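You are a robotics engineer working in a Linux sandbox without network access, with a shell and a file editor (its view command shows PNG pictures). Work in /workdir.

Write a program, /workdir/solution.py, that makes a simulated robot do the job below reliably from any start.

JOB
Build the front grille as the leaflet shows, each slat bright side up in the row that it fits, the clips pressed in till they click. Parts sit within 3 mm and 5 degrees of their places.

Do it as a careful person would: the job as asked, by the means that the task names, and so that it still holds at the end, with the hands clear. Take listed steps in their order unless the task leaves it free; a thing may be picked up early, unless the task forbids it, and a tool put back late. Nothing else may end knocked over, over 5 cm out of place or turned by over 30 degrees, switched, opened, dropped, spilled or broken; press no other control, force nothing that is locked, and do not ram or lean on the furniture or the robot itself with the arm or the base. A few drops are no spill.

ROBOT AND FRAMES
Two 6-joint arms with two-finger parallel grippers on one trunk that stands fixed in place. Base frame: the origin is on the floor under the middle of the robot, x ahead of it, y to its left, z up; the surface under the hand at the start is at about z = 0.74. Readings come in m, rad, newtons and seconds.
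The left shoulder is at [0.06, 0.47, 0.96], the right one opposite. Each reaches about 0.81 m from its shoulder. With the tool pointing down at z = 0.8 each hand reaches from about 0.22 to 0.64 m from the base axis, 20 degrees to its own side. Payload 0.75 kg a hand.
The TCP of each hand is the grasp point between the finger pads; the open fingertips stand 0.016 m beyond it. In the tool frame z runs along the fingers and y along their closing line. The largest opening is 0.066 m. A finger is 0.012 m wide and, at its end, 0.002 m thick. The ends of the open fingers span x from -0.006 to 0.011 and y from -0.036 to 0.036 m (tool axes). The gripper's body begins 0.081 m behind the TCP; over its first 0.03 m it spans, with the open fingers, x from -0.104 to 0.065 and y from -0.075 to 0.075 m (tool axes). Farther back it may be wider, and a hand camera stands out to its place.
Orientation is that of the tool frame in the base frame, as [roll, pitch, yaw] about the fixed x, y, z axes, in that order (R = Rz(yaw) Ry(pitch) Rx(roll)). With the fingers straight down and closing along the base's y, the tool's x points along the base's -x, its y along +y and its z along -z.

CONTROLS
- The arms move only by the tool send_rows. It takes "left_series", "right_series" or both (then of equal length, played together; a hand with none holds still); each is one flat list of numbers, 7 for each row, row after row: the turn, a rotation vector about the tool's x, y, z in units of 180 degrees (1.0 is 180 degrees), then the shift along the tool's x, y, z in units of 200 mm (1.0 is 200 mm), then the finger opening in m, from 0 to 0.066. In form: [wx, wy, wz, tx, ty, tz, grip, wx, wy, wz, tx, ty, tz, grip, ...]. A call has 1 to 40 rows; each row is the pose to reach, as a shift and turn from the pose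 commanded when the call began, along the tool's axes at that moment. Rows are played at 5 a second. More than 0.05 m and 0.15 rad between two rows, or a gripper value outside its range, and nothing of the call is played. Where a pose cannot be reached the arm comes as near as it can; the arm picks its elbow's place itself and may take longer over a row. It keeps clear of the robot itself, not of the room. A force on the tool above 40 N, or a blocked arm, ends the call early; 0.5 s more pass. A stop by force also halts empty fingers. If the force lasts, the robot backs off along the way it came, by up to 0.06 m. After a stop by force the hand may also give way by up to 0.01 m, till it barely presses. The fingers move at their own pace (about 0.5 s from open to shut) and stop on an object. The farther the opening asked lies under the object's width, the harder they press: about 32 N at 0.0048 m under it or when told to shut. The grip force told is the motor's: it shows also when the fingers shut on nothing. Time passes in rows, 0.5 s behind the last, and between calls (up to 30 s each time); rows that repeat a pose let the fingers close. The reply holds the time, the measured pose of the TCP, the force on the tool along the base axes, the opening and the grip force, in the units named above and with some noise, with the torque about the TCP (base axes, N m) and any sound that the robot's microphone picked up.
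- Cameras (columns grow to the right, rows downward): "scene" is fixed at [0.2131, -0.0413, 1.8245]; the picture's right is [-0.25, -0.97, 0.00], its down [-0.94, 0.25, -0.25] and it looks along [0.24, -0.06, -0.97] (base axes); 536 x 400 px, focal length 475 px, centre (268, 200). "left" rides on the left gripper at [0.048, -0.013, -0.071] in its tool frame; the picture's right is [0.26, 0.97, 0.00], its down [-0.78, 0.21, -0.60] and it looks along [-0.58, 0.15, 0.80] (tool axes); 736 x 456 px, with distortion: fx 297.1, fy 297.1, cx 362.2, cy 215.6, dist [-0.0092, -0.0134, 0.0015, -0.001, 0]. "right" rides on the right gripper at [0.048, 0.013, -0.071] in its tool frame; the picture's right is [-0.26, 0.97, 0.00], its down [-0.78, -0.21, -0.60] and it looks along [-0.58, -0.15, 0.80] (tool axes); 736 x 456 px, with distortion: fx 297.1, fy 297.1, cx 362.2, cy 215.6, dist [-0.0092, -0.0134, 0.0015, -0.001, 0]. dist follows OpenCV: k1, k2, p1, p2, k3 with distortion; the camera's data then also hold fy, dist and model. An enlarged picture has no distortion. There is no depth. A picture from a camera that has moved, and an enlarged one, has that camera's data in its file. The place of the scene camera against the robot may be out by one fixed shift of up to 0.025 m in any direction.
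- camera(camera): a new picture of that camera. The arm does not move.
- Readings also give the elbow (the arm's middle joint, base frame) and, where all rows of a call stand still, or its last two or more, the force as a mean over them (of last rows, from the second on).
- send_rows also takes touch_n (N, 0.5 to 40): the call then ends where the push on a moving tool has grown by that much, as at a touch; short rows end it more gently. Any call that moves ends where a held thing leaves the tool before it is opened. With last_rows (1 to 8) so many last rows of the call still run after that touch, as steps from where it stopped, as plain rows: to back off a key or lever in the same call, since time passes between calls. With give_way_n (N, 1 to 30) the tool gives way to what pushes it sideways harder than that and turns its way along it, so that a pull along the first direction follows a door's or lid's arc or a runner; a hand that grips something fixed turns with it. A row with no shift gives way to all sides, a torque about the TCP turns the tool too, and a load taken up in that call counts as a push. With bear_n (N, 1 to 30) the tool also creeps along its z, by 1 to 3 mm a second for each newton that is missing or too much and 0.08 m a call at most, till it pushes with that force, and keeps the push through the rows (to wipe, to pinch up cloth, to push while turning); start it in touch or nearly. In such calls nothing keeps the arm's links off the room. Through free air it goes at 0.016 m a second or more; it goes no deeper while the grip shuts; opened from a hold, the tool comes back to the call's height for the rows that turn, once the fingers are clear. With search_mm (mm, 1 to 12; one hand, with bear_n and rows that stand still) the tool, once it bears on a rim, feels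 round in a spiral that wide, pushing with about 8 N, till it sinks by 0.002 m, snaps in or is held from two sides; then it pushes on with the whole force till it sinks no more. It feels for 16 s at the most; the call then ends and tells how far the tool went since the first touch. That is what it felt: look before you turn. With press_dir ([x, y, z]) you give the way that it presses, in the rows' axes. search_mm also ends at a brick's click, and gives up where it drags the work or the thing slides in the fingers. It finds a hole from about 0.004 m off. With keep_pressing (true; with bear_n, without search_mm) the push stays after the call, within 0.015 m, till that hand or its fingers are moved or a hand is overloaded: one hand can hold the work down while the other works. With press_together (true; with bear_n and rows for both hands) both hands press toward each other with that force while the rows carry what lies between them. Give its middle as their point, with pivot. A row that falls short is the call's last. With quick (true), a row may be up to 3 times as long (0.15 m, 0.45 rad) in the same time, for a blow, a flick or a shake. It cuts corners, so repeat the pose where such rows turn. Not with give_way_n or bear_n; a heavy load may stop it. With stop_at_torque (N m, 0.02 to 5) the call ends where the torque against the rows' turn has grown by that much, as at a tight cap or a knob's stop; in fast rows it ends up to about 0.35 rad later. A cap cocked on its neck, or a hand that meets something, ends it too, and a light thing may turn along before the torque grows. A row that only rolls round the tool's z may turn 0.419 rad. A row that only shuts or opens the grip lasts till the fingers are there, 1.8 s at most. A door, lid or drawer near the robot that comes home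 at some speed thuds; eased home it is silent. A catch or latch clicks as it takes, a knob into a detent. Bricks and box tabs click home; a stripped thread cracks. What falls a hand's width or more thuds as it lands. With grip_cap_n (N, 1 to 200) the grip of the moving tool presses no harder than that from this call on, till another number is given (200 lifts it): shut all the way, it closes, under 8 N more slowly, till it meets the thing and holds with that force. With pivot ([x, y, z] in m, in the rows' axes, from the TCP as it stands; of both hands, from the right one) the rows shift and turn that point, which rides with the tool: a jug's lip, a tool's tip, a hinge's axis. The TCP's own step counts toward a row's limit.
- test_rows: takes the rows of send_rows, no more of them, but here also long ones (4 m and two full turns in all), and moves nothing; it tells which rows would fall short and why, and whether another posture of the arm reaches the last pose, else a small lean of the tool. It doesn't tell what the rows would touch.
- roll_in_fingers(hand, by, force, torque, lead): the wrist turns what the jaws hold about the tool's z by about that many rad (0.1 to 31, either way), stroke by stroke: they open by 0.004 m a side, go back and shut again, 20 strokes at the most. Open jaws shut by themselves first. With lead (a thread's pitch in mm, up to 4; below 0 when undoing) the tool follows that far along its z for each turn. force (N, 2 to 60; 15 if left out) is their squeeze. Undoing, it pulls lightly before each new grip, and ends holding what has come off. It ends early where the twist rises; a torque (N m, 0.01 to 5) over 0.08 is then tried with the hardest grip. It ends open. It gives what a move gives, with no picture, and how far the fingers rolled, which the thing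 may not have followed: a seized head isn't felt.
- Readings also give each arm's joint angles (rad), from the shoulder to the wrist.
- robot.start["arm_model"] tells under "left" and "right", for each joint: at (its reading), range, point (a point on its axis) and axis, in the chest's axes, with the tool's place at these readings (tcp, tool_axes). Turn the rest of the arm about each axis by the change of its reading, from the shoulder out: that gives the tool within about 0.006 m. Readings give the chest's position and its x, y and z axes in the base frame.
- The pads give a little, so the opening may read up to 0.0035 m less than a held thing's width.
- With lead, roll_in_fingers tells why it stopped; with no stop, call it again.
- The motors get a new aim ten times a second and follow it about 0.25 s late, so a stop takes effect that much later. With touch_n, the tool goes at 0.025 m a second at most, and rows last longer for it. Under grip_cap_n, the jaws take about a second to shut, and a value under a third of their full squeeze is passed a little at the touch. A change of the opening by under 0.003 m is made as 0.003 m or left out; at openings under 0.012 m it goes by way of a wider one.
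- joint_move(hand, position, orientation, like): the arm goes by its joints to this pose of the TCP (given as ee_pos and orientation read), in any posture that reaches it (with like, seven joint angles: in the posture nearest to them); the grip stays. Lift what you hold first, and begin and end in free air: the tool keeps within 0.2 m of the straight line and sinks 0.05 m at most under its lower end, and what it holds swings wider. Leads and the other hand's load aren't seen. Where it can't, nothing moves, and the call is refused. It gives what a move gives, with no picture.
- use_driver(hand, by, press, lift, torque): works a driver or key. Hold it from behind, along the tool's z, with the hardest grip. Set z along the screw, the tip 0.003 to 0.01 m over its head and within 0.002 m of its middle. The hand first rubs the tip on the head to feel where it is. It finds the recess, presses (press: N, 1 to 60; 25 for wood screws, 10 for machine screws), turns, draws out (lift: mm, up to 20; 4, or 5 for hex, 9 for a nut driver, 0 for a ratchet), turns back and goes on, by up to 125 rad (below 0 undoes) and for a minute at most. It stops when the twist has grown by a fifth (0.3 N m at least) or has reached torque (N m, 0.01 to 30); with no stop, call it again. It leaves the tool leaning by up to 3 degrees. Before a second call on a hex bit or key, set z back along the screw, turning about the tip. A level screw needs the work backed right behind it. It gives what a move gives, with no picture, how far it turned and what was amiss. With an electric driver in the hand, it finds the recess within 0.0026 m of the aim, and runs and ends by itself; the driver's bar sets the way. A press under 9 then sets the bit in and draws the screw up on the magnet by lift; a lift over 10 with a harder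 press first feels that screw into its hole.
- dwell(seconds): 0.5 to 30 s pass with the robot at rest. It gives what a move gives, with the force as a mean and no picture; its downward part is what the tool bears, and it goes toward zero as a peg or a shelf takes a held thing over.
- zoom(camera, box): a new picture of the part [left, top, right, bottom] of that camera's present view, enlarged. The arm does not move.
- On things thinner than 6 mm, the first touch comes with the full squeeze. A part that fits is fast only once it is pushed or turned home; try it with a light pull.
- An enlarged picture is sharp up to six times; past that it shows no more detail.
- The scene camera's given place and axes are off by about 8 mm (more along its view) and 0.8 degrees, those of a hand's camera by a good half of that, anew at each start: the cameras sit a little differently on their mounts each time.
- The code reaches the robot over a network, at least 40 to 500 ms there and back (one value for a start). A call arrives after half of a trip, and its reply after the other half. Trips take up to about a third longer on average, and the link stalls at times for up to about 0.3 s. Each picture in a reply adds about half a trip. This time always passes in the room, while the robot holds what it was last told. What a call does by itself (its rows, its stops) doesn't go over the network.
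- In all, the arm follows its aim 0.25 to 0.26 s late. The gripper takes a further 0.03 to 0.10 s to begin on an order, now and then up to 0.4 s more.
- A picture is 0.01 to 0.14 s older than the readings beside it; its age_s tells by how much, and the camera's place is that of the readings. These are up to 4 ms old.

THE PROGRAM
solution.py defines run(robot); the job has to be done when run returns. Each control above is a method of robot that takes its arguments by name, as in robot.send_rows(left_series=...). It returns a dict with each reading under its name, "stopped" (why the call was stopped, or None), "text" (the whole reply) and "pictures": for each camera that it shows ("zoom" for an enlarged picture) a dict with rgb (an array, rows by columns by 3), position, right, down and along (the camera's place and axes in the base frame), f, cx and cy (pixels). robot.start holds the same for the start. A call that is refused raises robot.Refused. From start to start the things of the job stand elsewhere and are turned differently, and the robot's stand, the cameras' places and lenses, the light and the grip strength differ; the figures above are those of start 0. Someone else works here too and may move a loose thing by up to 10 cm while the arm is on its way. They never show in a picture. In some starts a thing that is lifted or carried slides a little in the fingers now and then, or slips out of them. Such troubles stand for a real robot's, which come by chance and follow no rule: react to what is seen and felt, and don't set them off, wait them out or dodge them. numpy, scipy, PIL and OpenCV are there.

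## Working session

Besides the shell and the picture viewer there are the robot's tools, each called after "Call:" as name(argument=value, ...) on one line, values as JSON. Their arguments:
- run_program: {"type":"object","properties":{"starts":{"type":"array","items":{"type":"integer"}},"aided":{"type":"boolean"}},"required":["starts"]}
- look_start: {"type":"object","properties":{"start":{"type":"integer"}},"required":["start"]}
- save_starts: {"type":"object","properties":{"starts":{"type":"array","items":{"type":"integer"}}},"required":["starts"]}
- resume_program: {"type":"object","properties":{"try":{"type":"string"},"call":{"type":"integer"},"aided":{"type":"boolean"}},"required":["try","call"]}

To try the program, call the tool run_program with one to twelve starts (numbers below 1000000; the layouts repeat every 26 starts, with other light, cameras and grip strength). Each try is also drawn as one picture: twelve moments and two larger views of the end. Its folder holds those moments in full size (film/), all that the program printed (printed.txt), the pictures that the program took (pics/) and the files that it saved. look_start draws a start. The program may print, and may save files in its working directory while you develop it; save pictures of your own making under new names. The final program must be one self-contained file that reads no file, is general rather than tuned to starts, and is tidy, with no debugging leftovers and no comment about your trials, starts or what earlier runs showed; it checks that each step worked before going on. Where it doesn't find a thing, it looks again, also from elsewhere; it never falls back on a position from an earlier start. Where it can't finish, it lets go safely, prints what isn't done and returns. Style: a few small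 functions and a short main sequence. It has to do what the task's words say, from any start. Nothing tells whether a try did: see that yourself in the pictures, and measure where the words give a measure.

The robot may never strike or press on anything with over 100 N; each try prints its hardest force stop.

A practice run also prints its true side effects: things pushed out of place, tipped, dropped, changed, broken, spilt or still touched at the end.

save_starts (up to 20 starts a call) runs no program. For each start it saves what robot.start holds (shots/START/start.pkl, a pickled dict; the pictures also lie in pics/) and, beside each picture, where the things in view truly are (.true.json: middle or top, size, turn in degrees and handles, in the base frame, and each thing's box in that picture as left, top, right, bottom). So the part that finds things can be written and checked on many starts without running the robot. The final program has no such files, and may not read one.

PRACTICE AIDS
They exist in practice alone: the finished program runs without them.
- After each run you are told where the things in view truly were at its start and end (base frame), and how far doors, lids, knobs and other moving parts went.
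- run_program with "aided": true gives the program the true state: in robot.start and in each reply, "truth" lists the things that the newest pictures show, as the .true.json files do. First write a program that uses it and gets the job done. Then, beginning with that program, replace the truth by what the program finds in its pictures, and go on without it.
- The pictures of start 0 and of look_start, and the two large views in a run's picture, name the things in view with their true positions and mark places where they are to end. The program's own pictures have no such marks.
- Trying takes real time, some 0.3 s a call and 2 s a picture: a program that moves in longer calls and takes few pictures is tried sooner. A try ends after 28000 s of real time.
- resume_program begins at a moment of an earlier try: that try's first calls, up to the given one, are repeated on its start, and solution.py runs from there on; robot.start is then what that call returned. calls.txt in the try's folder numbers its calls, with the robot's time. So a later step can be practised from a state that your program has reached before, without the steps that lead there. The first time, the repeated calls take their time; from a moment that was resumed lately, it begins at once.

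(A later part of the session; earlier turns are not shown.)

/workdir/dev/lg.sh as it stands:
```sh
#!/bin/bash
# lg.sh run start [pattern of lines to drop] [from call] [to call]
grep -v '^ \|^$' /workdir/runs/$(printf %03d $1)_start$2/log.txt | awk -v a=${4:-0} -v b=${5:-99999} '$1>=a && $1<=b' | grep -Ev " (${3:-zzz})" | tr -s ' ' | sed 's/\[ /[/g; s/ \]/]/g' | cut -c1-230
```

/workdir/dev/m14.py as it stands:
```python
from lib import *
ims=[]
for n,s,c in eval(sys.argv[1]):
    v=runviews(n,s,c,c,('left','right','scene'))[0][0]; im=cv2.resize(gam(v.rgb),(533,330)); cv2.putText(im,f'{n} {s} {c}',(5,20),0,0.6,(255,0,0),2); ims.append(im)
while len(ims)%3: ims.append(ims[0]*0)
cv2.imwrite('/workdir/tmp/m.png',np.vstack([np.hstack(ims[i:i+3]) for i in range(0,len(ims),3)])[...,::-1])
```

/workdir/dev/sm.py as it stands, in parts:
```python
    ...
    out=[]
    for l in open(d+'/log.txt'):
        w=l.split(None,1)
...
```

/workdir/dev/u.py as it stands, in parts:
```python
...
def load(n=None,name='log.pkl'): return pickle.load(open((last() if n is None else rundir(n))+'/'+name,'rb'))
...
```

Call:
run_program(starts=[1033,1034,1035,1036,1037,1038,1039,1040,1041,1042,1045,1046])

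```text
start 1033: the program ran to its end; ended at 2079 s after 953 calls; force stops 0; side effects: none; picture: runs/065_start1033/film.png
truly, at the start (base frame, m): grille frame middle [0.395, -0.036, 0.755], turned -88.0 degrees; shortest grille slat middle [0.416, 0.271, 0.76], turned -4.0 degrees; short grille slat middle [0.424, 0.391, 0.76], turned -4.0 degrees; medium grille slat middle [0.413, 0.231, 0.76], turned -4.0 degrees; long grille slat middle [0.419, 0.311, 0.76], turned -4.0 degrees; longest grille slat middle [0.422, 0.351, 0.76], turned -4.0 degrees; grille surround middle [0.454, -0.472, 0.747], turned -135.0 degrees; push clip middle [0.579, 0.095, 0.752], turned 100.0 degrees; push clip middle [0.589, 0.031, 0.766], turned -68.0 degrees; push clip middle [0.609, -0.02, 0.766], turned -68.0 degrees; push clip middle [0.629, -0.071, 0.766], turned -68.0 degrees; slat rest middle [0.419, 0.311, 0.746], turned -4.0 degrees
truly, at the end (base frame, m): grille frame middle [0.396, -0.04, 0.755], turned -87.0 degrees; shortest grille slat middle [0.341, -0.042, 0.756], turned -87.0 degrees; short grille slat middle [0.369, -0.041, 0.756], turned -87.0 degrees; medium grille slat middle [0.395, -0.039, 0.756], turned -87.0 degrees; long grille slat middle [0.422, -0.038, 0.756], turned 93.0 degrees; longest grille slat middle [0.449, -0.037, 0.756], turned 93.0 degrees; grille surround middle [0.396, -0.04, 0.772], turned -87.0 degrees; push clip middle [0.473, 0.115, 0.771], turned -21.0 degrees; push clip middle [0.305, 0.07, 0.771], turned 167.0 degrees; push clip middle [0.488, -0.188, 0.771], turned -16.0 degrees; push clip middle [0.316, -0.158, 0.771], turned 110.0 degrees
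Setback: the stand came up with the clip
Setback: the stand came up with the clip
Setback: the stand came up with the clip

start 1034: the program ran to its end; ended at 2806 s after 1154 calls; force stops 0; side effects: none; picture: runs/065_start1034/film.png
truly, at the start (base frame, m): grille frame middle [0.416, -0.095, 0.755], turned -88.0 degrees; shortest grille slat middle [0.444, 0.191, 0.76], turned -12.0 degrees; short grille slat middle [0.537, 0.348, 0.748], turned 15.0 degrees; medium grille slat middle [0.436, 0.152, 0.76], turned -12.0 degrees; long grille slat middle [0.452, 0.231, 0.76], turned -12.0 degrees; longest grille slat middle [0.461, 0.27, 0.76], turned -12.0 degrees; grille surround middle [0.545, -0.483, 0.747], turned 156.0 degrees; push clip middle [0.602, 0.044, 0.747], turned 148.0 degrees; push clip middle [0.646, -0.113, 0.752], turned 76.0 degrees; push clip middle [0.616, -0.201, 0.752], turned 48.0 degrees; push clip middle [0.619, -0.253, 0.766], turned -103.0 degrees; slat rest middle [0.452, 0.231, 0.746], turned -12.0 degrees; clip stand middle [0.638, -0.172, 0.757], turned -103.0 degrees
truly, at the end (base frame, m): grille frame middle [0.42, -0.1, 0.755], turned -87.0 degrees; shortest grille slat middle [0.366, -0.102, 0.756], turned -87.0 degrees; short grille slat middle [0.392, -0.101, 0.756], turned -87.0 degrees; medium grille slat middle [0.419, -0.099, 0.756], turned -87.0 degrees; long grille slat middle [0.447, -0.098, 0.756], turned -87.0 degrees; longest grille slat middle [0.473, -0.097, 0.756], turned 93.0 degrees; grille surround middle [0.42, -0.1, 0.772], turned -87.0 degrees; push clip middle [0.341, -0.218, 0.771], turned -12.0 degrees; push clip middle [0.512, -0.247, 0.771], turned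 53.0 degrees; push clip middle [0.497, 0.056, 0.771], turned -136.0 degrees; push clip middle [0.329, 0.01, 0.771], turned -53.0 degrees
Setback: the fingers did not get hold of the part
Setback: the clip is askew in the fingers

start 1035: the program ran to its end; ended at 1805 s after 791 calls; force stops 0; side effects: none; picture: runs/065_start1035/film.png
truly, at the start (base frame, m): grille frame middle [0.377, -0.139, 0.755], turned -83.0 degrees; shortest grille slat middle [0.454, 0.148, 0.76], turned -3.0 degrees; short grille slat middle [0.432, 0.315, 0.748], turned 178.0 degrees; medium grille slat middle [0.452, 0.108, 0.76], turned -3.0 degrees; long grille slat middle [0.456, 0.188, 0.76], turned -3.0 degrees; longest grille slat middle [0.459, 0.228, 0.76], turned -3.0 degrees; grille surround middle [0.521, -0.567, 0.747], turned 92.0 degrees; push clip middle [0.643, -0.081, 0.747], turned -138.0 degrees; push clip middle [0.565, -0.1, 0.752], turned 2.0 degrees; push clip middle [0.57, -0.178, 0.766], turned -90.0 degrees; push clip middle [0.656, -0.18, 0.747], turned 66.0 degrees; slat rest middle [0.456, 0.188, 0.746], turned -3.0 degrees; clip stand middle [0.57, -0.15, 0.757], turned -90.0 degrees
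truly, at the end (base frame, m): grille frame middle [0.379, -0.148, 0.755], turned -82.0 degrees; shortest grille slat middle [0.325, -0.155, 0.756], turned -83.0 degrees; short grille slat middle [0.352, -0.151, 0.756], turned -82.0 degrees; medium grille slat middle [0.379, -0.148, 0.756], turned -83.0 degrees; long grille slat middle [0.405, -0.144, 0.756], turned -82.0 degrees; longest grille slat middle [0.432, -0.14, 0.756], turned -82.0 degrees; grille surround middle [0.379, -0.148, 0.772], turned -82.0 degrees; push clip middle [0.279, -0.046, 0.771], turned -136.0 degrees; push clip middle [0.443, 0.013, 0.771], turned -25.0 degrees; push clip middle [0.31, -0.273, 0.771], turned -81.0 degrees; push clip middle [0.483, -0.287, 0.771], turned 55.0 degrees

start 1036: the program ran to its end; ended at 1558 s after 741 calls; force stops 0; side effects: none; picture: runs/065_start1036/film.png
truly, at the start (base frame, m): grille frame middle [0.394, 0.003, 0.755], turned -80.0 degrees; shortest grille slat middle [0.459, 0.306, 0.76], turned -5.0 degrees; short grille slat middle [0.472, 0.478, 0.748], turned -177.0 degrees; medium grille slat middle [0.455, 0.266, 0.76], turned -5.0 degrees; long grille slat middle [0.462, 0.346, 0.76], turned -5.0 degrees; longest grille slat middle [0.465, 0.385, 0.76], turned -5.0 degrees; grille surround middle [0.435, -0.425, 0.747], turned 27.0 degrees; push clip middle [0.565, 0.085, 0.747], turned 14.0 degrees; push clip middle [0.603, -0.051, 0.766], turned -98.0 degrees; push clip middle [0.595, -0.106, 0.766], turned -98.0 degrees; push clip middle [0.604, -0.178, 0.749], turned -92.0 degrees; slat rest middle [0.462, 0.346, 0.746], turned -5.0 degrees; clip stand middle [0.599, -0.079, 0.757], turned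 -98.0 degrees
truly, at the end (base frame, m): grille frame middle [0.397, -0.005, 0.755], turned -80.0 degrees; shortest grille slat middle [0.344, -0.014, 0.756], turned -80.0 degrees; short grille slat middle [0.371, -0.01, 0.756], turned 100.0 degrees; medium grille slat middle [0.397, -0.004, 0.756], turned -80.0 degrees; long grille slat middle [0.423, 0.001, 0.756], turned -80.0 degrees; longest grille slat middle [0.45, 0.005, 0.756], turned -80.0 degrees; grille surround middle [0.397, -0.005, 0.772], turned -80.0 degrees; push clip middle [0.334, -0.132, 0.771], turned 78.0 degrees; push clip middle [0.293, 0.093, 0.771], turned -29.0 degrees; push clip middle [0.508, -0.139, 0.771], turned -73.0 degrees; push clip middle [0.454, 0.16, 0.771], turned -146.0 degrees

start 1037: the program ran to its end; ended at 1936 s after 827 calls; force stops 0; side effects: none; picture: runs/065_start1037/film.png
truly, at the start (base frame, m): grille frame middle [0.399, -0.07, 0.755], turned -94.0 degrees; shortest grille slat middle [0.505, 0.248, 0.76], turned 21.0 degrees; short grille slat middle [0.518, 0.434, 0.748], turned -180.0 degrees; medium grille slat middle [0.519, 0.211, 0.76], turned 21.0 degrees; long grille slat middle [0.553, 0.309, 0.76], turned -158.0 degrees; longest grille slat middle [0.476, 0.323, 0.76], turned 21.0 degrees; grille surround middle [0.538, -0.495, 0.747], turned 15.0 degrees; push clip middle [0.521, 0.115, 0.747], turned -62.0 degrees; push clip middle [0.576, -0.013, 0.749], turned 9.0 degrees; push clip middle [0.63, -0.12, 0.749], turned -135.0 degrees; push clip middle [0.621, -0.191, 0.747], turned -122.0 degrees; slat rest middle [0.491, 0.285, 0.746], turned 21.0 degrees; clip stand middle [0.599, -0.018, 0.757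], turned -70.0 degrees
truly, at the end (base frame, m): grille frame middle [0.402, -0.074, 0.755], turned -94.0 degrees; shortest grille slat middle [0.348, -0.07, 0.756], turned -94.0 degrees; short grille slat middle [0.375, -0.072, 0.756], turned -94.0 degrees; medium grille slat middle [0.403, -0.075, 0.756], turned -94.0 degrees; long grille slat middle [0.429, -0.076, 0.756], turned 86.0 degrees; longest grille slat middle [0.456, -0.078, 0.756], turned 86.0 degrees; grille surround middle [0.402, -0.074, 0.772], turned -94.0 degrees; push clip middle [0.497, 0.071, 0.771], turned 69.0 degrees; push clip middle [0.325, 0.046, 0.771], turned -34.0 degrees; push clip middle [0.31, -0.183, 0.771], turned -81.0 degrees; push clip middle [0.477, -0.231, 0.771], turned 148.0 degrees
Setback: the clip is askew in the fingers

start 1038: the program ran to its end; ended at 2037 s after 969 calls; force stops 0; side effects: none; picture: runs/065_start1038/film.png
truly, at the start (base frame, m): grille frame middle [0.393, -0.078, 0.755], turned -90.0 degrees; shortest grille slat middle [0.424, 0.223, 0.76], turned -8.0 degrees; short grille slat middle [0.441, 0.342, 0.76], turned -8.0 degrees; medium grille slat middle [0.418, 0.183, 0.76], turned -8.0 degrees; long grille slat middle [0.43, 0.262, 0.76], turned -8.0 degrees; longest grille slat middle [0.469, 0.285, 0.76], turned 173.0 degrees; grille surround middle [0.616, -0.414, 0.747], turned 172.0 degrees; push clip middle [0.551, 0.111, 0.766], turned -79.0 degrees; push clip middle [0.55, 0.038, 0.752], turned -9.0 degrees; push clip middle [0.566, -0.016, 0.752], turned 13.0 degrees; push clip middle [0.58, -0.139, 0.747], turned -70.0 degrees; slat rest middle [0.43, 0.262, 0.746], turned -8.0 degrees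; clip stand middle [0.567, 0.03, 0.757], turned -79.0 degrees
truly, at the end (base frame, m): grille frame middle [0.393, -0.078, 0.755], turned -90.0 degrees; shortest grille slat middle [0.339, -0.078, 0.756], turned -90.0 degrees; short grille slat middle [0.366, -0.079, 0.756], turned 90.0 degrees; medium grille slat middle [0.393, -0.078, 0.756], turned 90.0 degrees; long grille slat middle [0.42, -0.078, 0.756], turned 90.0 degrees; longest grille slat middle [0.447, -0.078, 0.756], turned -90.0 degrees; grille surround middle [0.393, -0.078, 0.772], turned -90.0 degrees; push clip middle [0.308, 0.036, 0.771], turned -105.0 degrees; push clip middle [0.478, 0.073, 0.771], turned -4.0 degrees
Setback: the part is no longer where it was seen
Setback: the part is no longer where it was seen

start 1039: the program ran to its end; ended at 3439 s after 1418 calls; force stops 0; side effects: none; picture: runs/065_start1039/film.png
truly, at the start (base frame, m): grille frame middle [0.415, 0.0, 0.755], turned -95.0 degrees; shortest grille slat middle [0.451, 0.328, 0.76], turned -7.0 degrees; short grille slat middle [0.465, 0.447, 0.76], turned -7.0 degrees; medium grille slat middle [0.446, 0.288, 0.76], turned -7.0 degrees; long grille slat middle [0.456, 0.367, 0.76], turned -7.0 degrees; longest grille slat middle [0.46, 0.407, 0.76], turned -7.0 degrees; grille surround middle [0.541, -0.427, 0.747], turned 168.0 degrees; push clip middle [0.543, 0.104, 0.747], turned -71.0 degrees; push clip middle [0.58, -0.063, 0.766], turned -85.0 degrees; push clip middle [0.599, -0.195, 0.747], turned 76.0 degrees; slat rest middle [0.456, 0.367, 0.746], turned -7.0 degrees; clip stand middle [0.578, -0.035, 0.757], turned -85.0 degrees
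truly, at the end (base frame, m): grille frame middle [0.408, 0.004, 0.755], turned -96.0 degrees; short grille slat middle [0.382, 0.007, 0.756], turned -96.0 degrees; medium grille slat middle [0.409, 0.004, 0.756], turned -96.0 degrees; long grille slat middle [0.435, 0.001, 0.756], turned -96.0 degrees; longest grille slat middle [0.462, -0.001, 0.756], turned 84.0 degrees; grille surround middle [0.408, 0.004, 0.772], turned -96.0 degrees; push clip middle [0.478, -0.155, 0.771], turned -97.0 degrees; push clip middle [0.508, 0.146, 0.771], turned 89.0 degrees
Setback: the part slipped out of the fingers
Setback: the left arm was stopped: stopped in row 34 (left hand): the held thing left the tool; the commanded pose is now the measured one
Setback: the clip is askew in the fingers

start 1040: the program ran to its end; ended at 1873 s after 907 calls; force stops 0; side effects: none; picture: runs/065_start1040/film.png
truly, at the start (base frame, m): grille frame middle [0.389, -0.15, 0.755], turned 94.0 degrees; shortest grille slat middle [0.495, 0.14, 0.76], turned 6.0 degrees; short grille slat middle [0.482, 0.259, 0.76], turned 6.0 degrees; medium grille slat middle [0.5, 0.1, 0.76], turned 6.0 degrees; long grille slat middle [0.491, 0.18, 0.76], turned 6.0 degrees; longest grille slat middle [0.486, 0.22, 0.76], turned 6.0 degrees; grille surround middle [0.455, -0.505, 0.747], turned -176.0 degrees; push clip middle [0.567, 0.02, 0.747], turned -119.0 degrees; push clip middle [0.57, -0.123, 0.766], turned -90.0 degrees; push clip middle [0.57, -0.195, 0.752], turned 171.0 degrees; push clip middle [0.646, -0.171, 0.747], turned -7.0 degrees; clip stand middle [0.57, -0.15, 0.757], turned -90.0 degrees; slat rest middle [0.491, 0.18, 0.746], turned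 6.0 degrees
truly, at the end (base frame, m): grille frame middle [0.389, -0.148, 0.755], turned 94.0 degrees; shortest grille slat middle [0.443, -0.143, 0.756], turned -86.0 degrees; short grille slat middle [0.416, -0.147, 0.756], turned 94.0 degrees; medium grille slat middle [0.388, -0.147, 0.756], turned -86.0 degrees; long grille slat middle [0.361, -0.149, 0.756], turned -86.0 degrees; longest grille slat middle [0.335, -0.151, 0.756], turned -86.0 degrees; grille surround middle [0.389, -0.148, 0.772], turned 94.0 degrees; push clip middle [0.481, -0.256, 0.771], turned -103.0 degrees; push clip middle [0.294, -0.002, 0.771], turned -55.0 degrees; push clip middle [0.466, -0.028, 0.771], turned 80.0 degrees; push clip middle [0.314, -0.305, 0.771], turned 14.0 degrees
Setback: the part slipped out of the fingers
Setback: the fingers did not get hold of the part

start 1041: the program ran to its end; ended at 1727 s after 832 calls; force stops 0; side effects: none; picture: runs/065_start1041/film.png
truly, at the start (base frame, m): grille frame middle [0.411, -0.13, 0.755], turned -92.0 degrees; shortest grille slat middle [0.44, 0.135, 0.76], turned 0.0 degrees; short grille slat middle [0.456, 0.309, 0.748], turned -174.0 degrees; medium grille slat middle [0.44, 0.095, 0.76], turned 0.0 degrees; long grille slat middle [0.44, 0.175, 0.76], turned 0.0 degrees; longest grille slat middle [0.44, 0.215, 0.76], turned 0.0 degrees; grille surround middle [0.466, -0.547, 0.747], turned -94.0 degrees; push clip middle [0.565, 0.005, 0.766], turned -89.0 degrees; push clip middle [0.569, -0.068, 0.752], turned 176.0 degrees; push clip middle [0.566, -0.105, 0.766], turned -89.0 degrees; push clip middle [0.637, -0.249, 0.747], turned 51.0 degrees; slat rest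 middle [0.44, 0.175, 0.746], turned 0.0 degrees; clip stand middle [0.566, -0.077, 0.757], turned -89.0 degrees; leaflet middle [0.796, -0.131, 0.873], turned -92.0 degrees
truly, at the end (base frame, m): grille frame middle [0.411, -0.132, 0.755], turned -92.0 degrees; shortest grille slat middle [0.358, -0.13, 0.756], turned -92.0 degrees; short grille slat middle [0.384, -0.131, 0.756], turned -92.0 degrees; medium grille slat middle [0.411, -0.132, 0.756], turned -92.0 degrees; long grille slat middle [0.438, -0.134, 0.756], turned 88.0 degrees; longest grille slat middle [0.465, -0.134, 0.756], turned 88.0 degrees; grille surround middle [0.411, -0.132, 0.772], turned -92.0 degrees; push clip middle [0.501, 0.017, 0.771], turned -105.0 degrees; push clip middle [0.492, -0.286, 0.771], turned -62.0 degrees; push clip middle [0.33, -0.016, 0.771], turned -61.0 degrees; push clip middle [0.323, -0.244, 0.771], turned 42.0 degrees

start 1042: the program ran to its end; ended at 1558 s after 767 calls; force stops 0; side effects: none; picture: runs/065_start1042/film.png
truly, at the start (base frame, m): grille frame middle [0.398, -0.108, 0.755], turned -90.0 degrees; shortest grille slat middle [0.514, 0.183, 0.76], turned -1.0 degrees; short grille slat middle [0.464, 0.359, 0.748], turned -174.0 degrees; medium grille slat middle [0.484, 0.13, 0.76], turned -1.0 degrees; long grille slat middle [0.486, 0.21, 0.76], turned -1.0 degrees; longest grille slat middle [0.487, 0.25, 0.76], turned -1.0 degrees; grille surround middle [0.439, -0.549, 0.747], turned 125.0 degrees; push clip middle [0.575, 0.109, 0.747], turned -71.0 degrees; push clip middle [0.548, 0.001, 0.766], turned -89.0 degrees; push clip middle [0.549, -0.054, 0.766], turned -89.0 degrees; push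 clip middle [0.549, -0.109, 0.766], turned -89.0 degrees; slat rest middle [0.486, 0.21, 0.746], turned -1.0 degrees; clip stand middle [0.548, -0.027, 0.757], turned -89.0 degrees
truly, at the end (base frame, m): grille frame middle [0.4, -0.115, 0.755], turned -90.0 degrees; shortest grille slat middle [0.346, -0.114, 0.756], turned -90.0 degrees; short grille slat middle [0.373, -0.114, 0.756], turned -90.0 degrees; medium grille slat middle [0.4, -0.114, 0.756], turned -90.0 degrees; long grille slat middle [0.427, -0.114, 0.756], turned -90.0 degrees; longest grille slat middle [0.454, -0.114, 0.756], turned -90.0 degrees; grille surround middle [0.4, -0.115, 0.772], turned -90.0 degrees; push clip middle [0.315, -0.229, 0.771], turned -118.0 degrees; push clip middle [0.486, 0.037, 0.771], turned -81.0 degrees; push clip middle [0.485, -0.267, 0.771], turned -107.0 degrees; push clip middle [0.316, 0.0, 0.771], turned -74.0 degrees

start 1045: the program ran to its end; ended at 1717 s after 789 calls; force stops 0; side effects: none; picture: runs/065_start1045/film.png
truly, at the start (base frame, m): grille frame middle [0.425, -0.113, 0.755], turned -94.0 degrees; shortest grille slat middle [0.416, 0.201, 0.76], turned -9.0 degrees; short grille slat middle [0.434, 0.32, 0.76], turned -9.0 degrees; medium grille slat middle [0.41, 0.161, 0.76], turned -9.0 degrees; long grille slat middle [0.422, 0.241, 0.76], turned -9.0 degrees; longest grille slat middle [0.428, 0.28, 0.76], turned -9.0 degrees; grille surround middle [0.499, -0.449, 0.747], turned 180.0 degrees; push clip middle [0.614, -0.02, 0.766], turned -90.0 degrees; push clip middle [0.614, -0.075, 0.766], turned -90.0 degrees; push clip middle [0.615, -0.13, 0.766], turned -90.0 degrees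; push clip middle [0.579, -0.262, 0.747], turned 1.0 degrees; slat rest middle [0.422, 0.241, 0.746], turned -9.0 degrees; clip stand middle [0.614, -0.103, 0.757], turned -90.0 degrees
truly, at the end (base frame, m): grille frame middle [0.425, -0.112, 0.755], turned -95.0 degrees; shortest grille slat middle [0.371, -0.108, 0.756], turned 85.0 degrees; short grille slat middle [0.398, -0.11, 0.756], turned 85.0 degrees; medium grille slat middle [0.425, -0.112, 0.756], turned -95.0 degrees; long grille slat middle [0.452, -0.114, 0.756], turned 85.0 degrees; longest grille slat middle [0.478, -0.117, 0.756], turned 85.0 degrees; grille surround middle [0.425, -0.112, 0.772], turned -95.0 degrees; push clip middle [0.522, 0.033, 0.771], turned -80.0 degrees; push clip middle [0.349, 0.009, 0.771], turned -61.0 degrees; push clip middle [0.497, -0.27, 0.771], turned -90.0 degrees; push clip middle [0.331, -0.219, 0.771], turned -60.0 degrees

start 1046: the program ran to its end; ended at 2197 s after 955 calls; force stops 0; side effects: none; picture: runs/065_start1046/film.png
truly, at the start (base frame, m): grille frame middle [0.446, -0.086, 0.755], turned -85.0 degrees; shortest grille slat middle [0.414, 0.229, 0.76], turned -4.0 degrees; short grille slat middle [0.422, 0.349, 0.76], turned -4.0 degrees; medium grille slat middle [0.411, 0.189, 0.76], turned -4.0 degrees; long grille slat middle [0.417, 0.269, 0.76], turned -4.0 degrees; longest grille slat middle [0.42, 0.309, 0.76], turned -4.0 degrees; grille surround middle [0.485, -0.438, 0.747], turned 178.0 degrees; push clip middle [0.604, 0.002, 0.749], turned -23.0 degrees; push clip middle [0.62, -0.073, 0.766], turned -90.0 degrees; push clip middle [0.585, -0.238, 0.747], turned 178.0 degrees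; push clip middle [0.623, -0.264, 0.747], turned 164.0 degrees; slat rest middle [0.417, 0.269, 0.746], turned -4.0 degrees; clip stand middle [0.62, -0.1, 0.757], turned -90.0 degrees
truly, at the end (base frame, m): grille frame middle [0.446, -0.086, 0.755], turned -85.0 degrees; shortest grille slat middle [0.392, -0.09, 0.756], turned 95.0 degrees; short grille slat middle [0.419, -0.088, 0.756], turned 95.0 degrees; medium grille slat middle [0.446, -0.087, 0.756], turned 95.0 degrees; long grille slat middle [0.473, -0.083, 0.756], turned 95.0 degrees; longest grille slat middle [0.5, -0.08, 0.756], turned 95.0 degrees; grille surround middle [0.447, -0.086, 0.772], turned -85.0 degrees; push clip middle [0.545, -0.229, 0.771], turned 3.0 degrees; push clip middle [0.351, 0.02, 0.771], turned -58.0 degrees; push clip middle [0.372, -0.208, 0.771], turned 66.0 degrees; push clip middle [0.517, 0.073, 0.771], turned -134.0 degrees
```

```bash
cd /workdir; python3 dev/sm.py 65 | cut -c1-260 | head -70
```

```text
1033 19 | s1@91 p6/0 p3/0 | s2@147 p4/0 p3/0 | s3@197 p3/0 p3/0 | s4@248 p2/0 p3/0 | s5@298 p2/0 p2/0 | S@348 p0/0 p0/0 | c1@392 p14/0 T(the stand came up with the clip) | c1'@452 p14/0 T(the stand came up with the clip) | c1''@524 p15/0 p1/0 click | c2@621 p1
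    Setback: the stand came up with the clip
Setback: the stand came up with the clip
Setback: the stand came up with the clip
1034 20 | s1@88 p19/1 p17/1 p6/0 | s2@156 p11/0 p15/1 p17/1 p6/0 | s2'@239 p1/0 p0/0 | s3@282 p9/0 p4/0 | s4@339 p7/0 p4/0 | s5@390 p6/0 p2/0 | S@446 p0/0 p0/0 | c1@490 p6/0 p0/0 click | c2@574 p17/0 T(the fingers did not get hold of the p) | c2'@643 p19/0 p4/
    Setback: the fingers did not get hold of the part
Setback: the clip is askew in the fingers
1035 21 | s1@89 p13/0 p6/0 | s2@142 p12/0 p8/0 | s3@194 p10/0 p5/0 | s4@245 p14/0 p4/0 | s5@296 p9/0 p4/0 | S@347 p0/0 p0/0 | c1@391 p6/0 p0/0 click | c2@476 p25/0 p5/0 click | c3@559 | c3'@608 p17/1 p9/1 p0/0 click | c4@711 p8/0 p1/0 click
    
1036 22 | s1@89 p3/0 p1/0 | s2@141 p2/0 p3/0 | s3@192 p2/0 p1/0 | s4@243 p1/0 p1/0 | s5@294 p1/0 p0/0 | S@344 p1/0 p1/0 | c1@388 p10/0 p1/0 click | c2@475 p14/0 p1/0 click | c3@558 p23/1 p12/1 p0/0 click | c4@659 p11/0 p4/0 click
    
1037 23 | s1@89 p11/0 p15/1 p6/0 | s2@157 p9/0 p7/0 | s3@208 p6/0 p3/0 | s4@259 p4/0 p3/0 | s5@310 p3/0 p3/0 | S@361 p1/0 p1/0 | c1@405 p29/1 p8/1 p0/0 click | c2@507 p8/0 p1/0 click | c3@590 p18/1 T(the clip is askew in the fingers) | c3'@649 p11/0 p4/0 click
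    Setback: the clip is askew in the fingers
1038 24 | s1@88 p17/0 p5/0 | s2@140 p7/0 p4/0 | s3@191 p6/0 p4/0 | s4@242 p4/0 p3/0 | s5@293 p3/0 T(the part is no longer where it was se) | s5'@316 p4/0 T(the part is no longer where it was se) | s5''@339 p5/0 p5/0 | S@390 p1/0 p0/0 | c1@439 p6/0 p0/0 click |
    Setback: the part is no longer where it was seen
Setback: the part is no longer where it was seen
1039 25 | s1@88 p6/0 p5/0 | s2@154 p3/0 p2/0 | s3@205 p2/0 p2/0 | s4@254 p1/0 p1/0 | s5@304 p0/0 p0/0 | S@354 p0/0 STOP(the held thing left the tool; th) T(the part slipped out of the fingers) | S'@386 p1/0 p0/0 | c1@430 p11/0 p1/0 click | c2@514 p7/0 p1/0 cli
     out of the fingers
Setback: the left arm was stopped: stopped in row 34 (left hand): the held thing left the tool; the commanded pose is now the measured one
Setback: the clip is askew in the fingers
1040 0 | s1@90 p10/0 p7/0 | s2@153 p12/0 p4/0 | s3@215 p13/0 p4/0 | s4@271 p19/1 p18/1 p6/0 | s5@333 p19/1 p17/1 p8/0 | S@395 p0/0 STOP(the held thing left the tool; th) T(the part slipped out of the fingers) | S'@426 p1/0 p0/0 | c1@470 p8/0 p0/0 click | c2@56
    Setback: the part slipped out of the fingers
Setback: the fingers did not get hold of the part
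1041 1 | s1@89 p19/1 p18/1 p18/2 p8/1 p2/0 | s2@179 p19/1 p18/1 p7/0 | s3@246 p13/0 p5/0 | s4@298 p11/0 p4/0 | s5@349 p9/0 p5/0 | S@406 p1/0 p0/0 | c1@455 p9/0 p1/0 click | c2@535 p13/0 p1/0 click | c3@637 p8/0 p1/0 click | c4@717 p38/2 p17/2 p8/1 p0/0 click
    
1042 2 | s1@89 p14/0 p6/0 | s2@142 p18/0 p7/0 | s3@193 p10/0 p4/0 | s4@245 p8/0 p4/0 | s5@296 p6/0 p4/0 | S@357 p0/0 p0/0 | c1@401 p9/0 p1/0 click | c2@482 p7/0 p0/0 click | c3@569 p12/0 p1/0 click | c4@664 p23/1 p12/1 p0/0 click
    
1045 5 | s1@89 p19/1 p17/1 p8/0 | s2@152 p19/1 p17/1 p7/0 | s3@214 p13/0 p15/1 p4/0 | s4@277 p9/0 p7/0 | s5@328 p7/0 p18/1 p4/0 | S@400 p0/0 p0/0 | c1@444 p12/0 p1/0 click | c2@526 p20/0 p3/0 click | c3@618 p9/0 p1/0 click | c4@704 p8/0 p4/0 click
    
1046 6 | s1@90 p14/0 p7/0 | s2@142 p12/0 p7/0 | s3@193 p9/0 p16/1 p16/1 p7/0 | s4@280 p8/0 p6/0 | s5@331 p6/0 p6/0 | S@382 p0/0 p0/0 | c1@431 p12/0 p1/0 click | c2@517 p16/1 p11/1 p1/0 click | c3@624 p27/1 p17/1 p6/0 click | c4@734 SHIFT(2.8 [ 0. 100.] 3.0 ) |
    
```

View /workdir/runs/065_start1038/film.png

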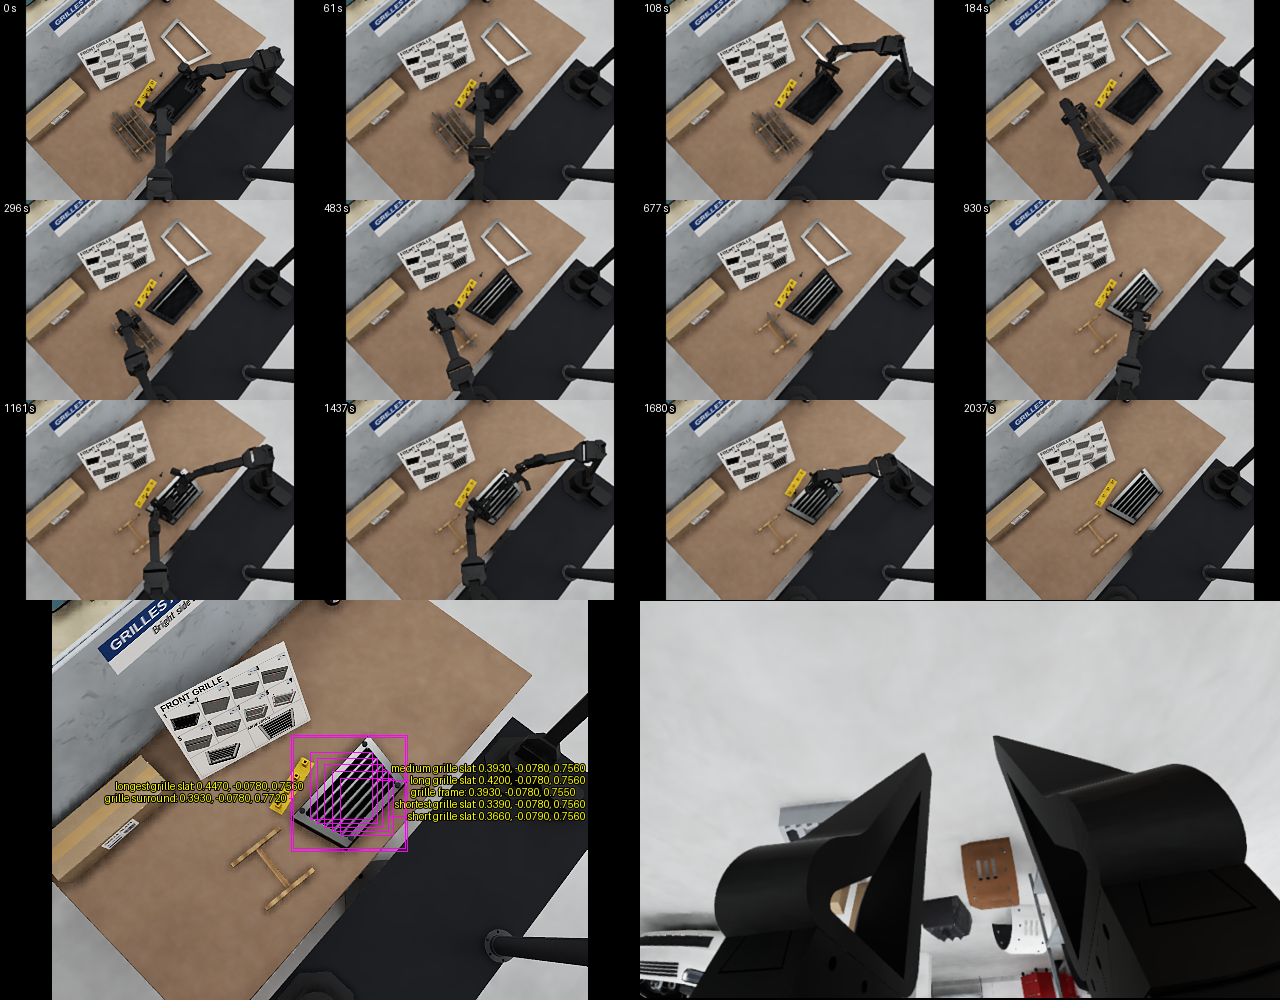

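View /workdir/runs/065_start1039/film.png

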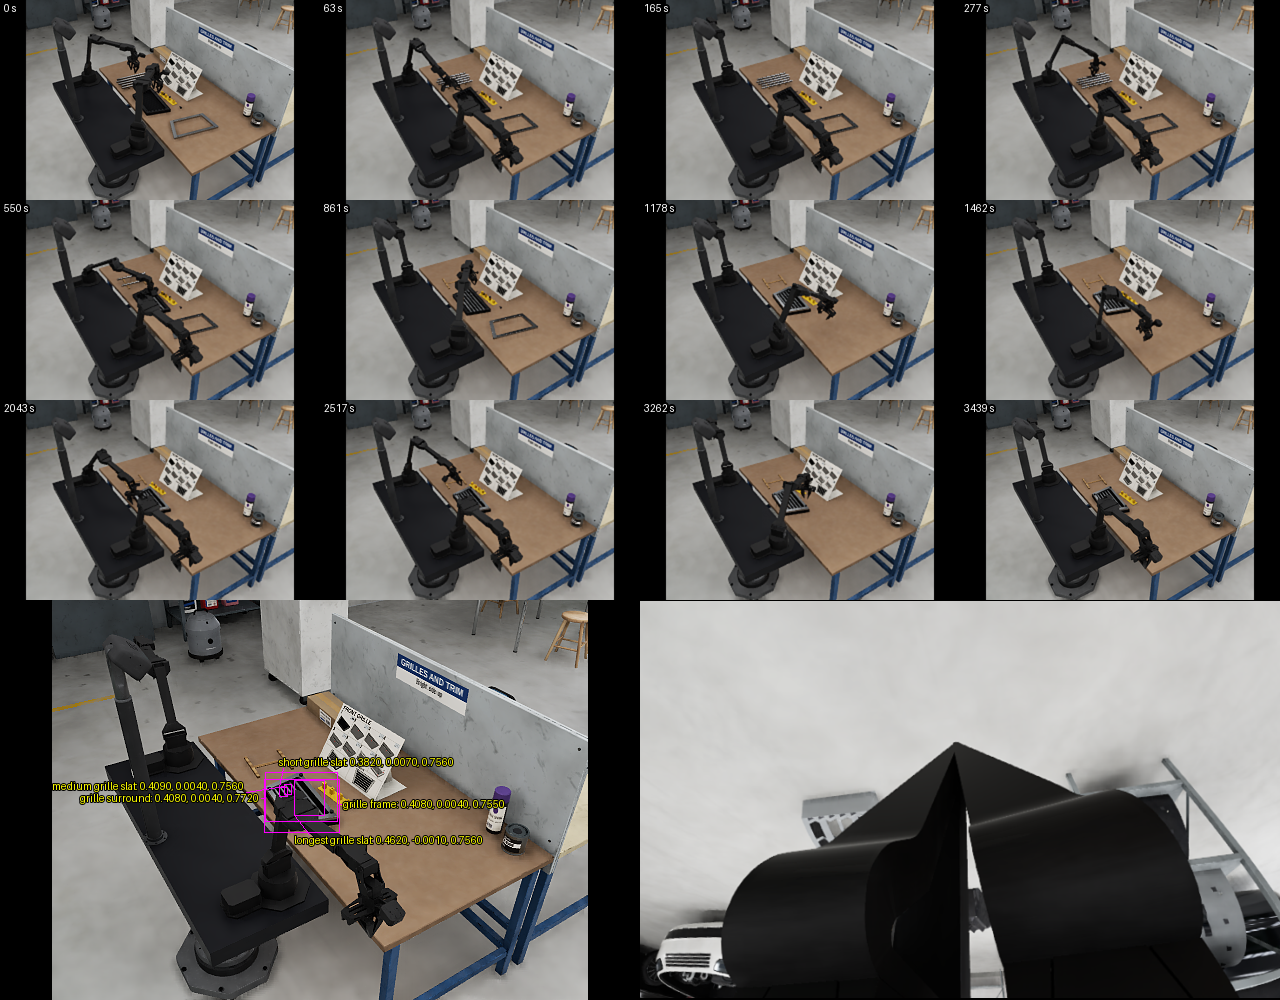

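```bash
cd /workdir; python3 dev/sm.py 65 1038 1039 1046 1034 1033| cut -c1-1500; for s in 1033 1034 1035 1036 1037 1038 1039 1040 1041 1042 1045 1046; do python3 - $s <<'E'
import pickle,sys
o=pickle.load(open(f'/workdir/runs/065_start{sys.argv[1]}/out.pkl','rb'))
print(sys.argv[1],[(i+1,e[2].get('heard')) for i,e in enumerate(o['log']) if e[2].get('heard')])
E
done; grep -E "^[0-9]+ head" runs/065_start1038/log.txt runs/065_start1039/log.txt | tr '\n' ';' | sed 's/runs\/065_start//g; s/\/log.txt//g'; tail -5 runs/065_start1046/printed.txt
```

```text
1033 19 | s1@91 p6/0 p3/0 | s2@147 p4/0 p3/0 | s3@197 p3/0 p3/0 | s4@248 p2/0 p3/0 | s5@298 p2/0 p2/0 | S@348 p0/0 p0/0 | c1@392 p14/0 T(the stand came up with the clip) | c1'@452 p14/0 T(the stand came up with the clip) | c1''@524 p15/0 p1/0 click | c2@621 p13/0 T(the stand came up with the clip) | c2'@679 p15/0 p1/0 click | c3@765 p21/0 p3/0 click | c4@849 p16/1 p13/1 p4/0 click
    Setback: the stand came up with the clip
Setback: the stand came up with the clip
Setback: the stand came up with the clip
1034 20 | s1@88 p19/1 p17/1 p6/0 | s2@156 p11/0 p15/1 p17/1 p6/0 | s2'@239 p1/0 p0/0 | s3@282 p9/0 p4/0 | s4@339 p7/0 p4/0 | s5@390 p6/0 p2/0 | S@446 p0/0 p0/0 | c1@490 p6/0 p0/0 click | c2@574 p17/0 T(the fingers did not get hold of the p) | c2'@643 p19/0 p4/0 click | c3@727 | c3'@791 p17/1 p12/1 p0/0 click | c4@901 SHIFT(12.9 [ -60. -180.] 1) | c4'@947 p39/2 p20/2 p8/1 T(the clip is askew in the fingers) | c4''@1034 p8/0 p2/0 click | S@1114
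    Setback: the fingers did not get hold of the part
Setback: the clip is askew in the fingers
1038 24 | s1@88 p17/0 p5/0 | s2@140 p7/0 p4/0 | s3@191 p6/0 p4/0 | s4@242 p4/0 p3/0 | s5@293 p3/0 T(the part is no longer where it was se) | s5'@316 p4/0 T(the part is no longer where it was se) | s5''@339 p5/0 p5/0 | S@390 p1/0 p0/0 | c1@439 p6/0 p0/0 click | c2@522 p28/1 p8/1 p0/0 click | c3@638 p20/2 p16/2 p8/1 p0/0 click | c4@753 SHIFT(7.6 [ 0. -100.] 7.) | c4'@813 p35/1 p14/1 p4/0 click | S@920
    Setback: the part is no longer where it was seen
Setback: the part is no longer where it was seen
1039 25 | s1@88 p6/0 p5/0 | s2@154 p3/0 p2/0 | s3@205 p2/0 p2/0 | s4@254 p1/0 p1/0 | s5@304 p0/0 p0/0 | S@354 p0/0 STOP(the held thing left the tool; th) T(the part slipped out of the fingers) | S'@386 p1/0 p0/0 | c1@430 p11/0 p1/0 click | c2@514 p7/0 p1/0 click | c3@604 SHIFT(7.3 [ 0. 180.] 7.4 ) | c3'@706 p27/0 p4/0 click | c4@953 p76/1 p8/1 STOP(the held thing left the tool; th) T(the left arm was stopped: stopped in) | c4'@1146 p45/1 T(the clip is askew in the fingers) | c4''@1262 p10/1 p8/1 p0/0 click | S@1371
     out of the fingers
Setback: the left arm was stopped: stopped in row 34 (left hand): the held thing left the tool; the commanded pose is now the measured one
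Setback: the clip is askew in the fingers
1046 6 | s1@90 p14/0 p7/0 | s2@142 p12/0 p7/0 | s3@193 p9/0 p16/1 p16/1 p7/0 | s4@280 p8/0 p6/0 | s5@331 p6/0 p6/0 | S@382 p0/0 p0/0 | c1@431 p12/0 p1/0 click | c2@517 p16/1 p11/1 p1/0 click | c3@624 p27/1 p17/1 p6/0 click | c4@734 SHIFT(2.8 [ 0. 100.] 3.0 ) | c4'@807 p26/1 p8/1 p0/0 click | S@904
    
1033 [(620, 'snap'), (764, 'snap'), (848, 'snap'), (951, 'snap')]
1034 [(573, 'snap'), (726, 'snap'), (900, 'snap'), (1113, 'snap')]
1035 [(475, 'snap'), (558, 'snap'), (710, 'snap'), (789, 'snap')]
1036 [(474, 'snap'), (557, 'snap'), (658, 'snap'), (739, 'snap')]
1037 [(506, 'snap'), (589, 'snap'), (729, 'snap'), (825, 'snap')]
1038 [(521, 'snap'), (637, 'snap'), (752, 'snap'), (919, 'snap')]
1039 [(513, 'snap'), (603, 'snap'), (952, 'snap'), (1133, 'thud'), (1370, 'snap')]
1040 [(563, 'snap'), (718, 'snap'), (796, 'snap'), (905, 'snap')]
1041 [(534, 'snap'), (636, 'snap'), (716, 'snap'), (830, 'snap')]
1042 [(481, 'snap'), (568, 'snap'), (663, 'snap'), (765, 'snap')]
1045 [(525, 'snap'), (617, 'snap'), (703, 'snap'), (787, 'snap')]
1046 [(516, 'snap'), (623, 'snap'), (733, 'snap'), (903, 'snap')]
1038:511 head [0.46];1038:622 head [0.45];1038:744 head [0.46];1038:813 head [1.0];1038:911 head [0.47];1039:505 head [0.5];1039:593 head [0.46];1039:702 head [1.02];1039:706 head [0.9];1039:942 head [0.44];1039:1146 head [1.01];1039:1262 head [1.02];1039:1359 head [0.5];
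```

```bash
cd /workdir; dev/lg.sh 65 1038 'settle|miss' 293 345 | cut -c1-200; echo; dev/lg.sh 65 1039 'settle|miss|grip|around|take|things|head|surround|SEATED' 600 1420 | cut -c1-200
```

```text
293 frame 0.75 [0.2 0.4 -3.2]
293 shine 0.97 [4.6 4.8 3.5 3.7]
293 slat 288.4 0 25.0 0.0
293 SEATED [-0.6 0. 2. 0. 0. -2.8]
293 ===== slat 5 0
298 things 1.0 [-0.6 0.6 -1.] [0.85 0.86 0.66]
304 shine 0.73 [5. 5.5 4.2 4.8]
304 slat 281.2 0 25.0 0.0
304 plan 3.2 l [1. 0. -4.9] 11 c0.5 0.022; l [1. 0. -4.9] 11 c2.7 0.019;
307 TROUBLE the part is no longer where it was seen 
316 frame 0.81 [-0.2 0.6 -0.7]
316 shine 0.08 [2.8 3. 3. 3.]
316 slat 316.0 -90.0 28.0 -0.0
316 SEATED None
316 ===== slat 5 1
321 things 1.0 [-0.4 0. -0.4] [0.85 0.86 0.66]
327 shine 0.74 [5.2 5.6 4.4 5.]
327 slat 280.4 0 26.0 0.0
327 plan 4.1 l [1. 0. -4.9] 11 c1.5 0.022; l [1. 0. -4.9] 11 c2.6 0.019;
330 TROUBLE the part is no longer where it was seen 
339 frame 0.92 [-0.1 -0.1 0.6]
339 shine 0.08 [2.8 2.8 2.9 3.]
339 slat 316.2 -90.0 30.0 -0.0
339 SEATED None
339 ===== slat 5 2
344 things 1.0 [-0.3 0.1 -0.9] [0.85 0.86 0.66]

603 press 18.0 [0.6 -1.6 -1.5] [-2.7, 0.8, 24.7] [0. 5.1] [0. -0. -1.] 1
604 ===== clip 3 0
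625 hardness []
636 clip 0.95 0.64 [611.6 8.8 13.8] [-0.48 -0.85 0.21]
636 hardness [18.4]
645 hardness [18.4]
655 hardness [18.4]
665 hardness [18.4]
675 hardness [18.4]
675 shifts 7.3 [0. 180.] 7.4 [0. 100.] 7.8 [0. -180.] 9.2 [0. -100.] [18.4]
685 pinched 16.0
688 dragged 16.0 [-1.9 1.5 0.2]
706 ===== clip 3 1
727 hardness []
736 hardness []
746 clip 0.61 0.3 [333.7 -71. 14.8] [-0.08 -0.92 0.38]
746 hardness []
756 hardness []
765 hardness []
775 hardness []
785 hardness []
795 hardness []
802 blot 0.73 [-147.5 46.]
813 fallen -0.04 [478.1 119.7 36.8] [1. -0.07 0.03]
813 blot 0.88 [-140.8 4.]
824 fallen -0.04 [456.5 109.7 37.4] [-0.12 0.97 0.22]
824 blot 0.76 [-132.1 -51.]
833 fallen 0.15 [370.7 137.5 9.3] [-0.92 -0.35 -0.16]
845 hardness []
860 hardness []
872 hardness []
881 clip 0.99 0.62 [564.9 94.5 8.7] [-0.36 -0.91 0.21]
881 clip 0.97 0.21 [566.4 111.9 9.3] [-0.03 0.22 -0.97]
881 clip 0.73 0.38 [556.6 79. 1.2] [0.01 -0.02 -1.]
881 clip 0.61 0.18 [565.1 120.8 21.2] [-0.18 0.96 0.19]
881 hardness [24.8]
890 clip 0.92 0.68 [614.2 188.1 14.1] [-0.51 -0.84 0.2]
890 hardness [24.8, 8.3]
890 plan 26.7 l [-3.2 0. 2.6] 52 c22.5 0.029; l [-3.2 0. 2.6] 52 c4.2 0.026;
901 closed left 16.5 17.0 [0.5 0.5 -0.6 -0.3 0.5 6.9]
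903 stand 0.0
906 held 0.73 0.55 [-0.1 0.9] -2 [-0.2 -2.4]
906 plan 4.0 l [-2.6 -0. 2.4] 51 c0.0 None; l [-2.6 -0. 2.4] 51 c4.0 0.026;
926 low -1.7 0.4,-2.4,0.4 1.0,-2.4,-0.6 1.2,-1.7,-0.6 1.4,-0.8,-0.6 0.9,-0.5,-0.5 0.8,-0.4,-0.8 0.6,-0.2,-0.5 0.5,0.0,-0.3 0.4,0.0,-0.7 0.6,0.1,-1.3 0.5,0.3,-1.4 0.4,0.6,-0.7 0.6,0.4,-0.6 0.4,0.3,-0.2
952 press 18.0 [1.4 -0.9 -1.5] [2.2, -0.5, 15.8] [-4.4 1.6] [0. -0. -1.] 1
953 ===== clip 4 0
974 hardness []
983 hardness []
992 hardness []
1001 hardness []
1010 hardness []
1020 hardness []
1027 blot 0.74 [-147.5 46.]
1038 fallen -0.01 [485.8 113.1 37.8] [-0.06 1. 0.06]
1038 blot 0.89 [-140.8 4.]
1049 fallen -0.04 [456.4 110.6 37.2] [-0.13 0.98 0.13]
1049 blot 0.84 [-132.1 -51.]
1058 fallen 0.1 [377.2 138.5 6.5] [0.98 0.19 0.05]
1070 hardness []
1085 hardness []
1097 clip 0.93 0.68 [565. 94.6 9.] [-0.35 -0.91 0.22]
1097 clip 0.91 0.27 [567.3 107.9 4.6] [-0.04 0.96 -0.28]
1097 clip 0.68 0.25 [561.2 78.6 8.9] [-0.27 -0.96 0.02]
1097 clip 0.61 0.19 [555.5 130.7 36.5] [0. 0. 1.]
1097 hardness [27.4]
1106 hardness [27.4]
1106 plan 76.5 l [-0. -2. 5.] 90 c68.5 0.025; r [0. 0. -0.5] 0 c0.0 None; r [0. 0. -0.5] 0 c0.0 0.026;
1127 closed left 9.4 9.8 [-2.1 -0.7 1.1 8.7 -9.9 2.6]
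1129 stand 0.0
1132 held 0.74 0.67 [-2.5 1.2] 14 [2.4 -0.4]
1132 plan 8.0 l [-3.4 -5.3 5.] 90 c0.0 None; r [0. 0. -0.5] 0 c0.0 None; r [0. 0. -0.5] 0 c0.0 0.026;
1133 STOP send_rows stopped in row 34 (left hand): the held thing left the tool; the commanded pose is now the measured one
1133 TROUBLE the left arm was stopped: stopped in row 34 (left hand): the held thing left the tool; the commanded pose is now the measured one 
1146 ===== clip 4 1
1166 clip 0.71 0.36 [387.3 148. 15.6] [0. -0.02 -1.]
1166 clip 0.68 0.46 [408. 146.3 12.1] [-0. -0.16 -0.99]
1166 clip 0.68 0.39 [373.2 142.7 9.6] [-0.88 -0.27 -0.39]
1166 hardness []
1176 hardness []
1186 hardness []
1196 hardness []
1205 hardness []
1215 hardness []
1222 blot 0.93 [131.8 42.]
1231 fallen 0.41 [469.4 -153. 24.6] [0.85 0.12 -0.51]
1231 plan 45.1 l [-4.4 0. -12.] 103 c37.1 0.026; r [0. 0. -0.5] 0 c0.0 None; r [0. 0. -0.5] 0 c0.0 0.026;
1244 closed left 9.0 6.6 [3.1 -1.2 0.5 -2.8 6.6 -2.8]
1246 stand 0.0
1246 TROUBLE the clip is askew in the fingers 
1262 ===== clip 4 2
1282 hardness []
1292 clip 0.97 0.75 [459.7 282.1 8.7] [-1. -0.01 -0.05]
1292 hardness [0.0]
1292 plan 10.0 l [-4.1 0. -11.2] 113 c2.0 0.019; r [0. 0. -0.5] 0 c0.0 None; r [0. 0. -0.5] 0 c0.0 0.026;
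1303 closed left 5.9 6.6 [0.6 0.8 0.6 -3.3 4.1 -1.2]
1305 stand 0.0
1308 held 0.75 0.6 [0.8 -0.1] -4 [0. -2.4]
1308 plan 8.0 l [-2.9 -0. -13.] 108 c0.0 None; r [0. 0. -0.5] 0 c0.0 None; r [0. 0. -0.5] 0 c0.0 0.026;
1319 closed right 16.6 17.0 [-0.2 0.3 -0.6 -1.4 -5.1 1.2]
1325 held 0.72 0.59 [-0.2 3.] 0 [-1.2 1.4]
1325 plan 0.0 r [-0.4 -0. 1.9] 0 c0.0 None; r [-0.4 -0. 1.9] 0 c0.0 0.026;
1345 low -1.0 -1.6,2.0,1.4 -1.0,1.2,1.0 0.2,-0.6,-0.3 0.1,-0.1,0.7 -0.1,-0.1,-0.1 -0.2,0.2,-0.0 -0.5,0.9,0.4 -0.7,1.0,0.8 -0.8,1.5,1.1 -0.8,1.3,1.5 -0.1,0.6,0.8 -0.2,0.9,2.0 0.3,0.5,0.9 0.1,0.6,0.7 -0
1370 press 22.0 [1.3 -0.5 -1.4] [-0.6, -3.0, 23.0] [-4.2 0.] [0. 0. -1.] 1
1371 ===== the stand 0
1397 pinched 15.9
1400 dragged 15.9 [-2.2 -4.5 0.7]
```

```bash
cd /workdir; python3 dev/final.py; cd dev; python3 m14.py "[(65,1038,307),(65,1038,330),(65,1038,353),(65,1038,304),(65,1039,1231),(65,1039,1359)]"; cd ..; grep -c "no longer where" runs/05[0-9]*/log.txt runs/06*/log.txt | grep -v ':0'; dev/lg.sh 65 1038 'settle' 344 362
```

```text
unused: []
undefined: []
1913 lines; 0 over 120
runs/065_start1038/log.txt:2
344 things 1.0 [-0.3 0.1 -0.9] [0.85 0.86 0.66]
350 shine 0.73 [5. 5.5 4.2 4.9]
350 slat 281.2 0 25.5 -3.6
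350 plan 5.4 l [1. 0. -4.9] 11 c2.7 0.022; l [1. 0. -4.9] 11 c2.6 0.019;
359 miss [0.3 0.3 0.9] 0.9
360 grip 200 9.0 28.7 712.8
360 closed left 9.0 10.0 [-1. 0.1 -1. 4.1 -4.6 -1.]
361 plan 5.2 l [0.2 0. -6.1] 11 c0.0 None; l [0.2 0. -6.1] 11 c5.2 0.019;
```

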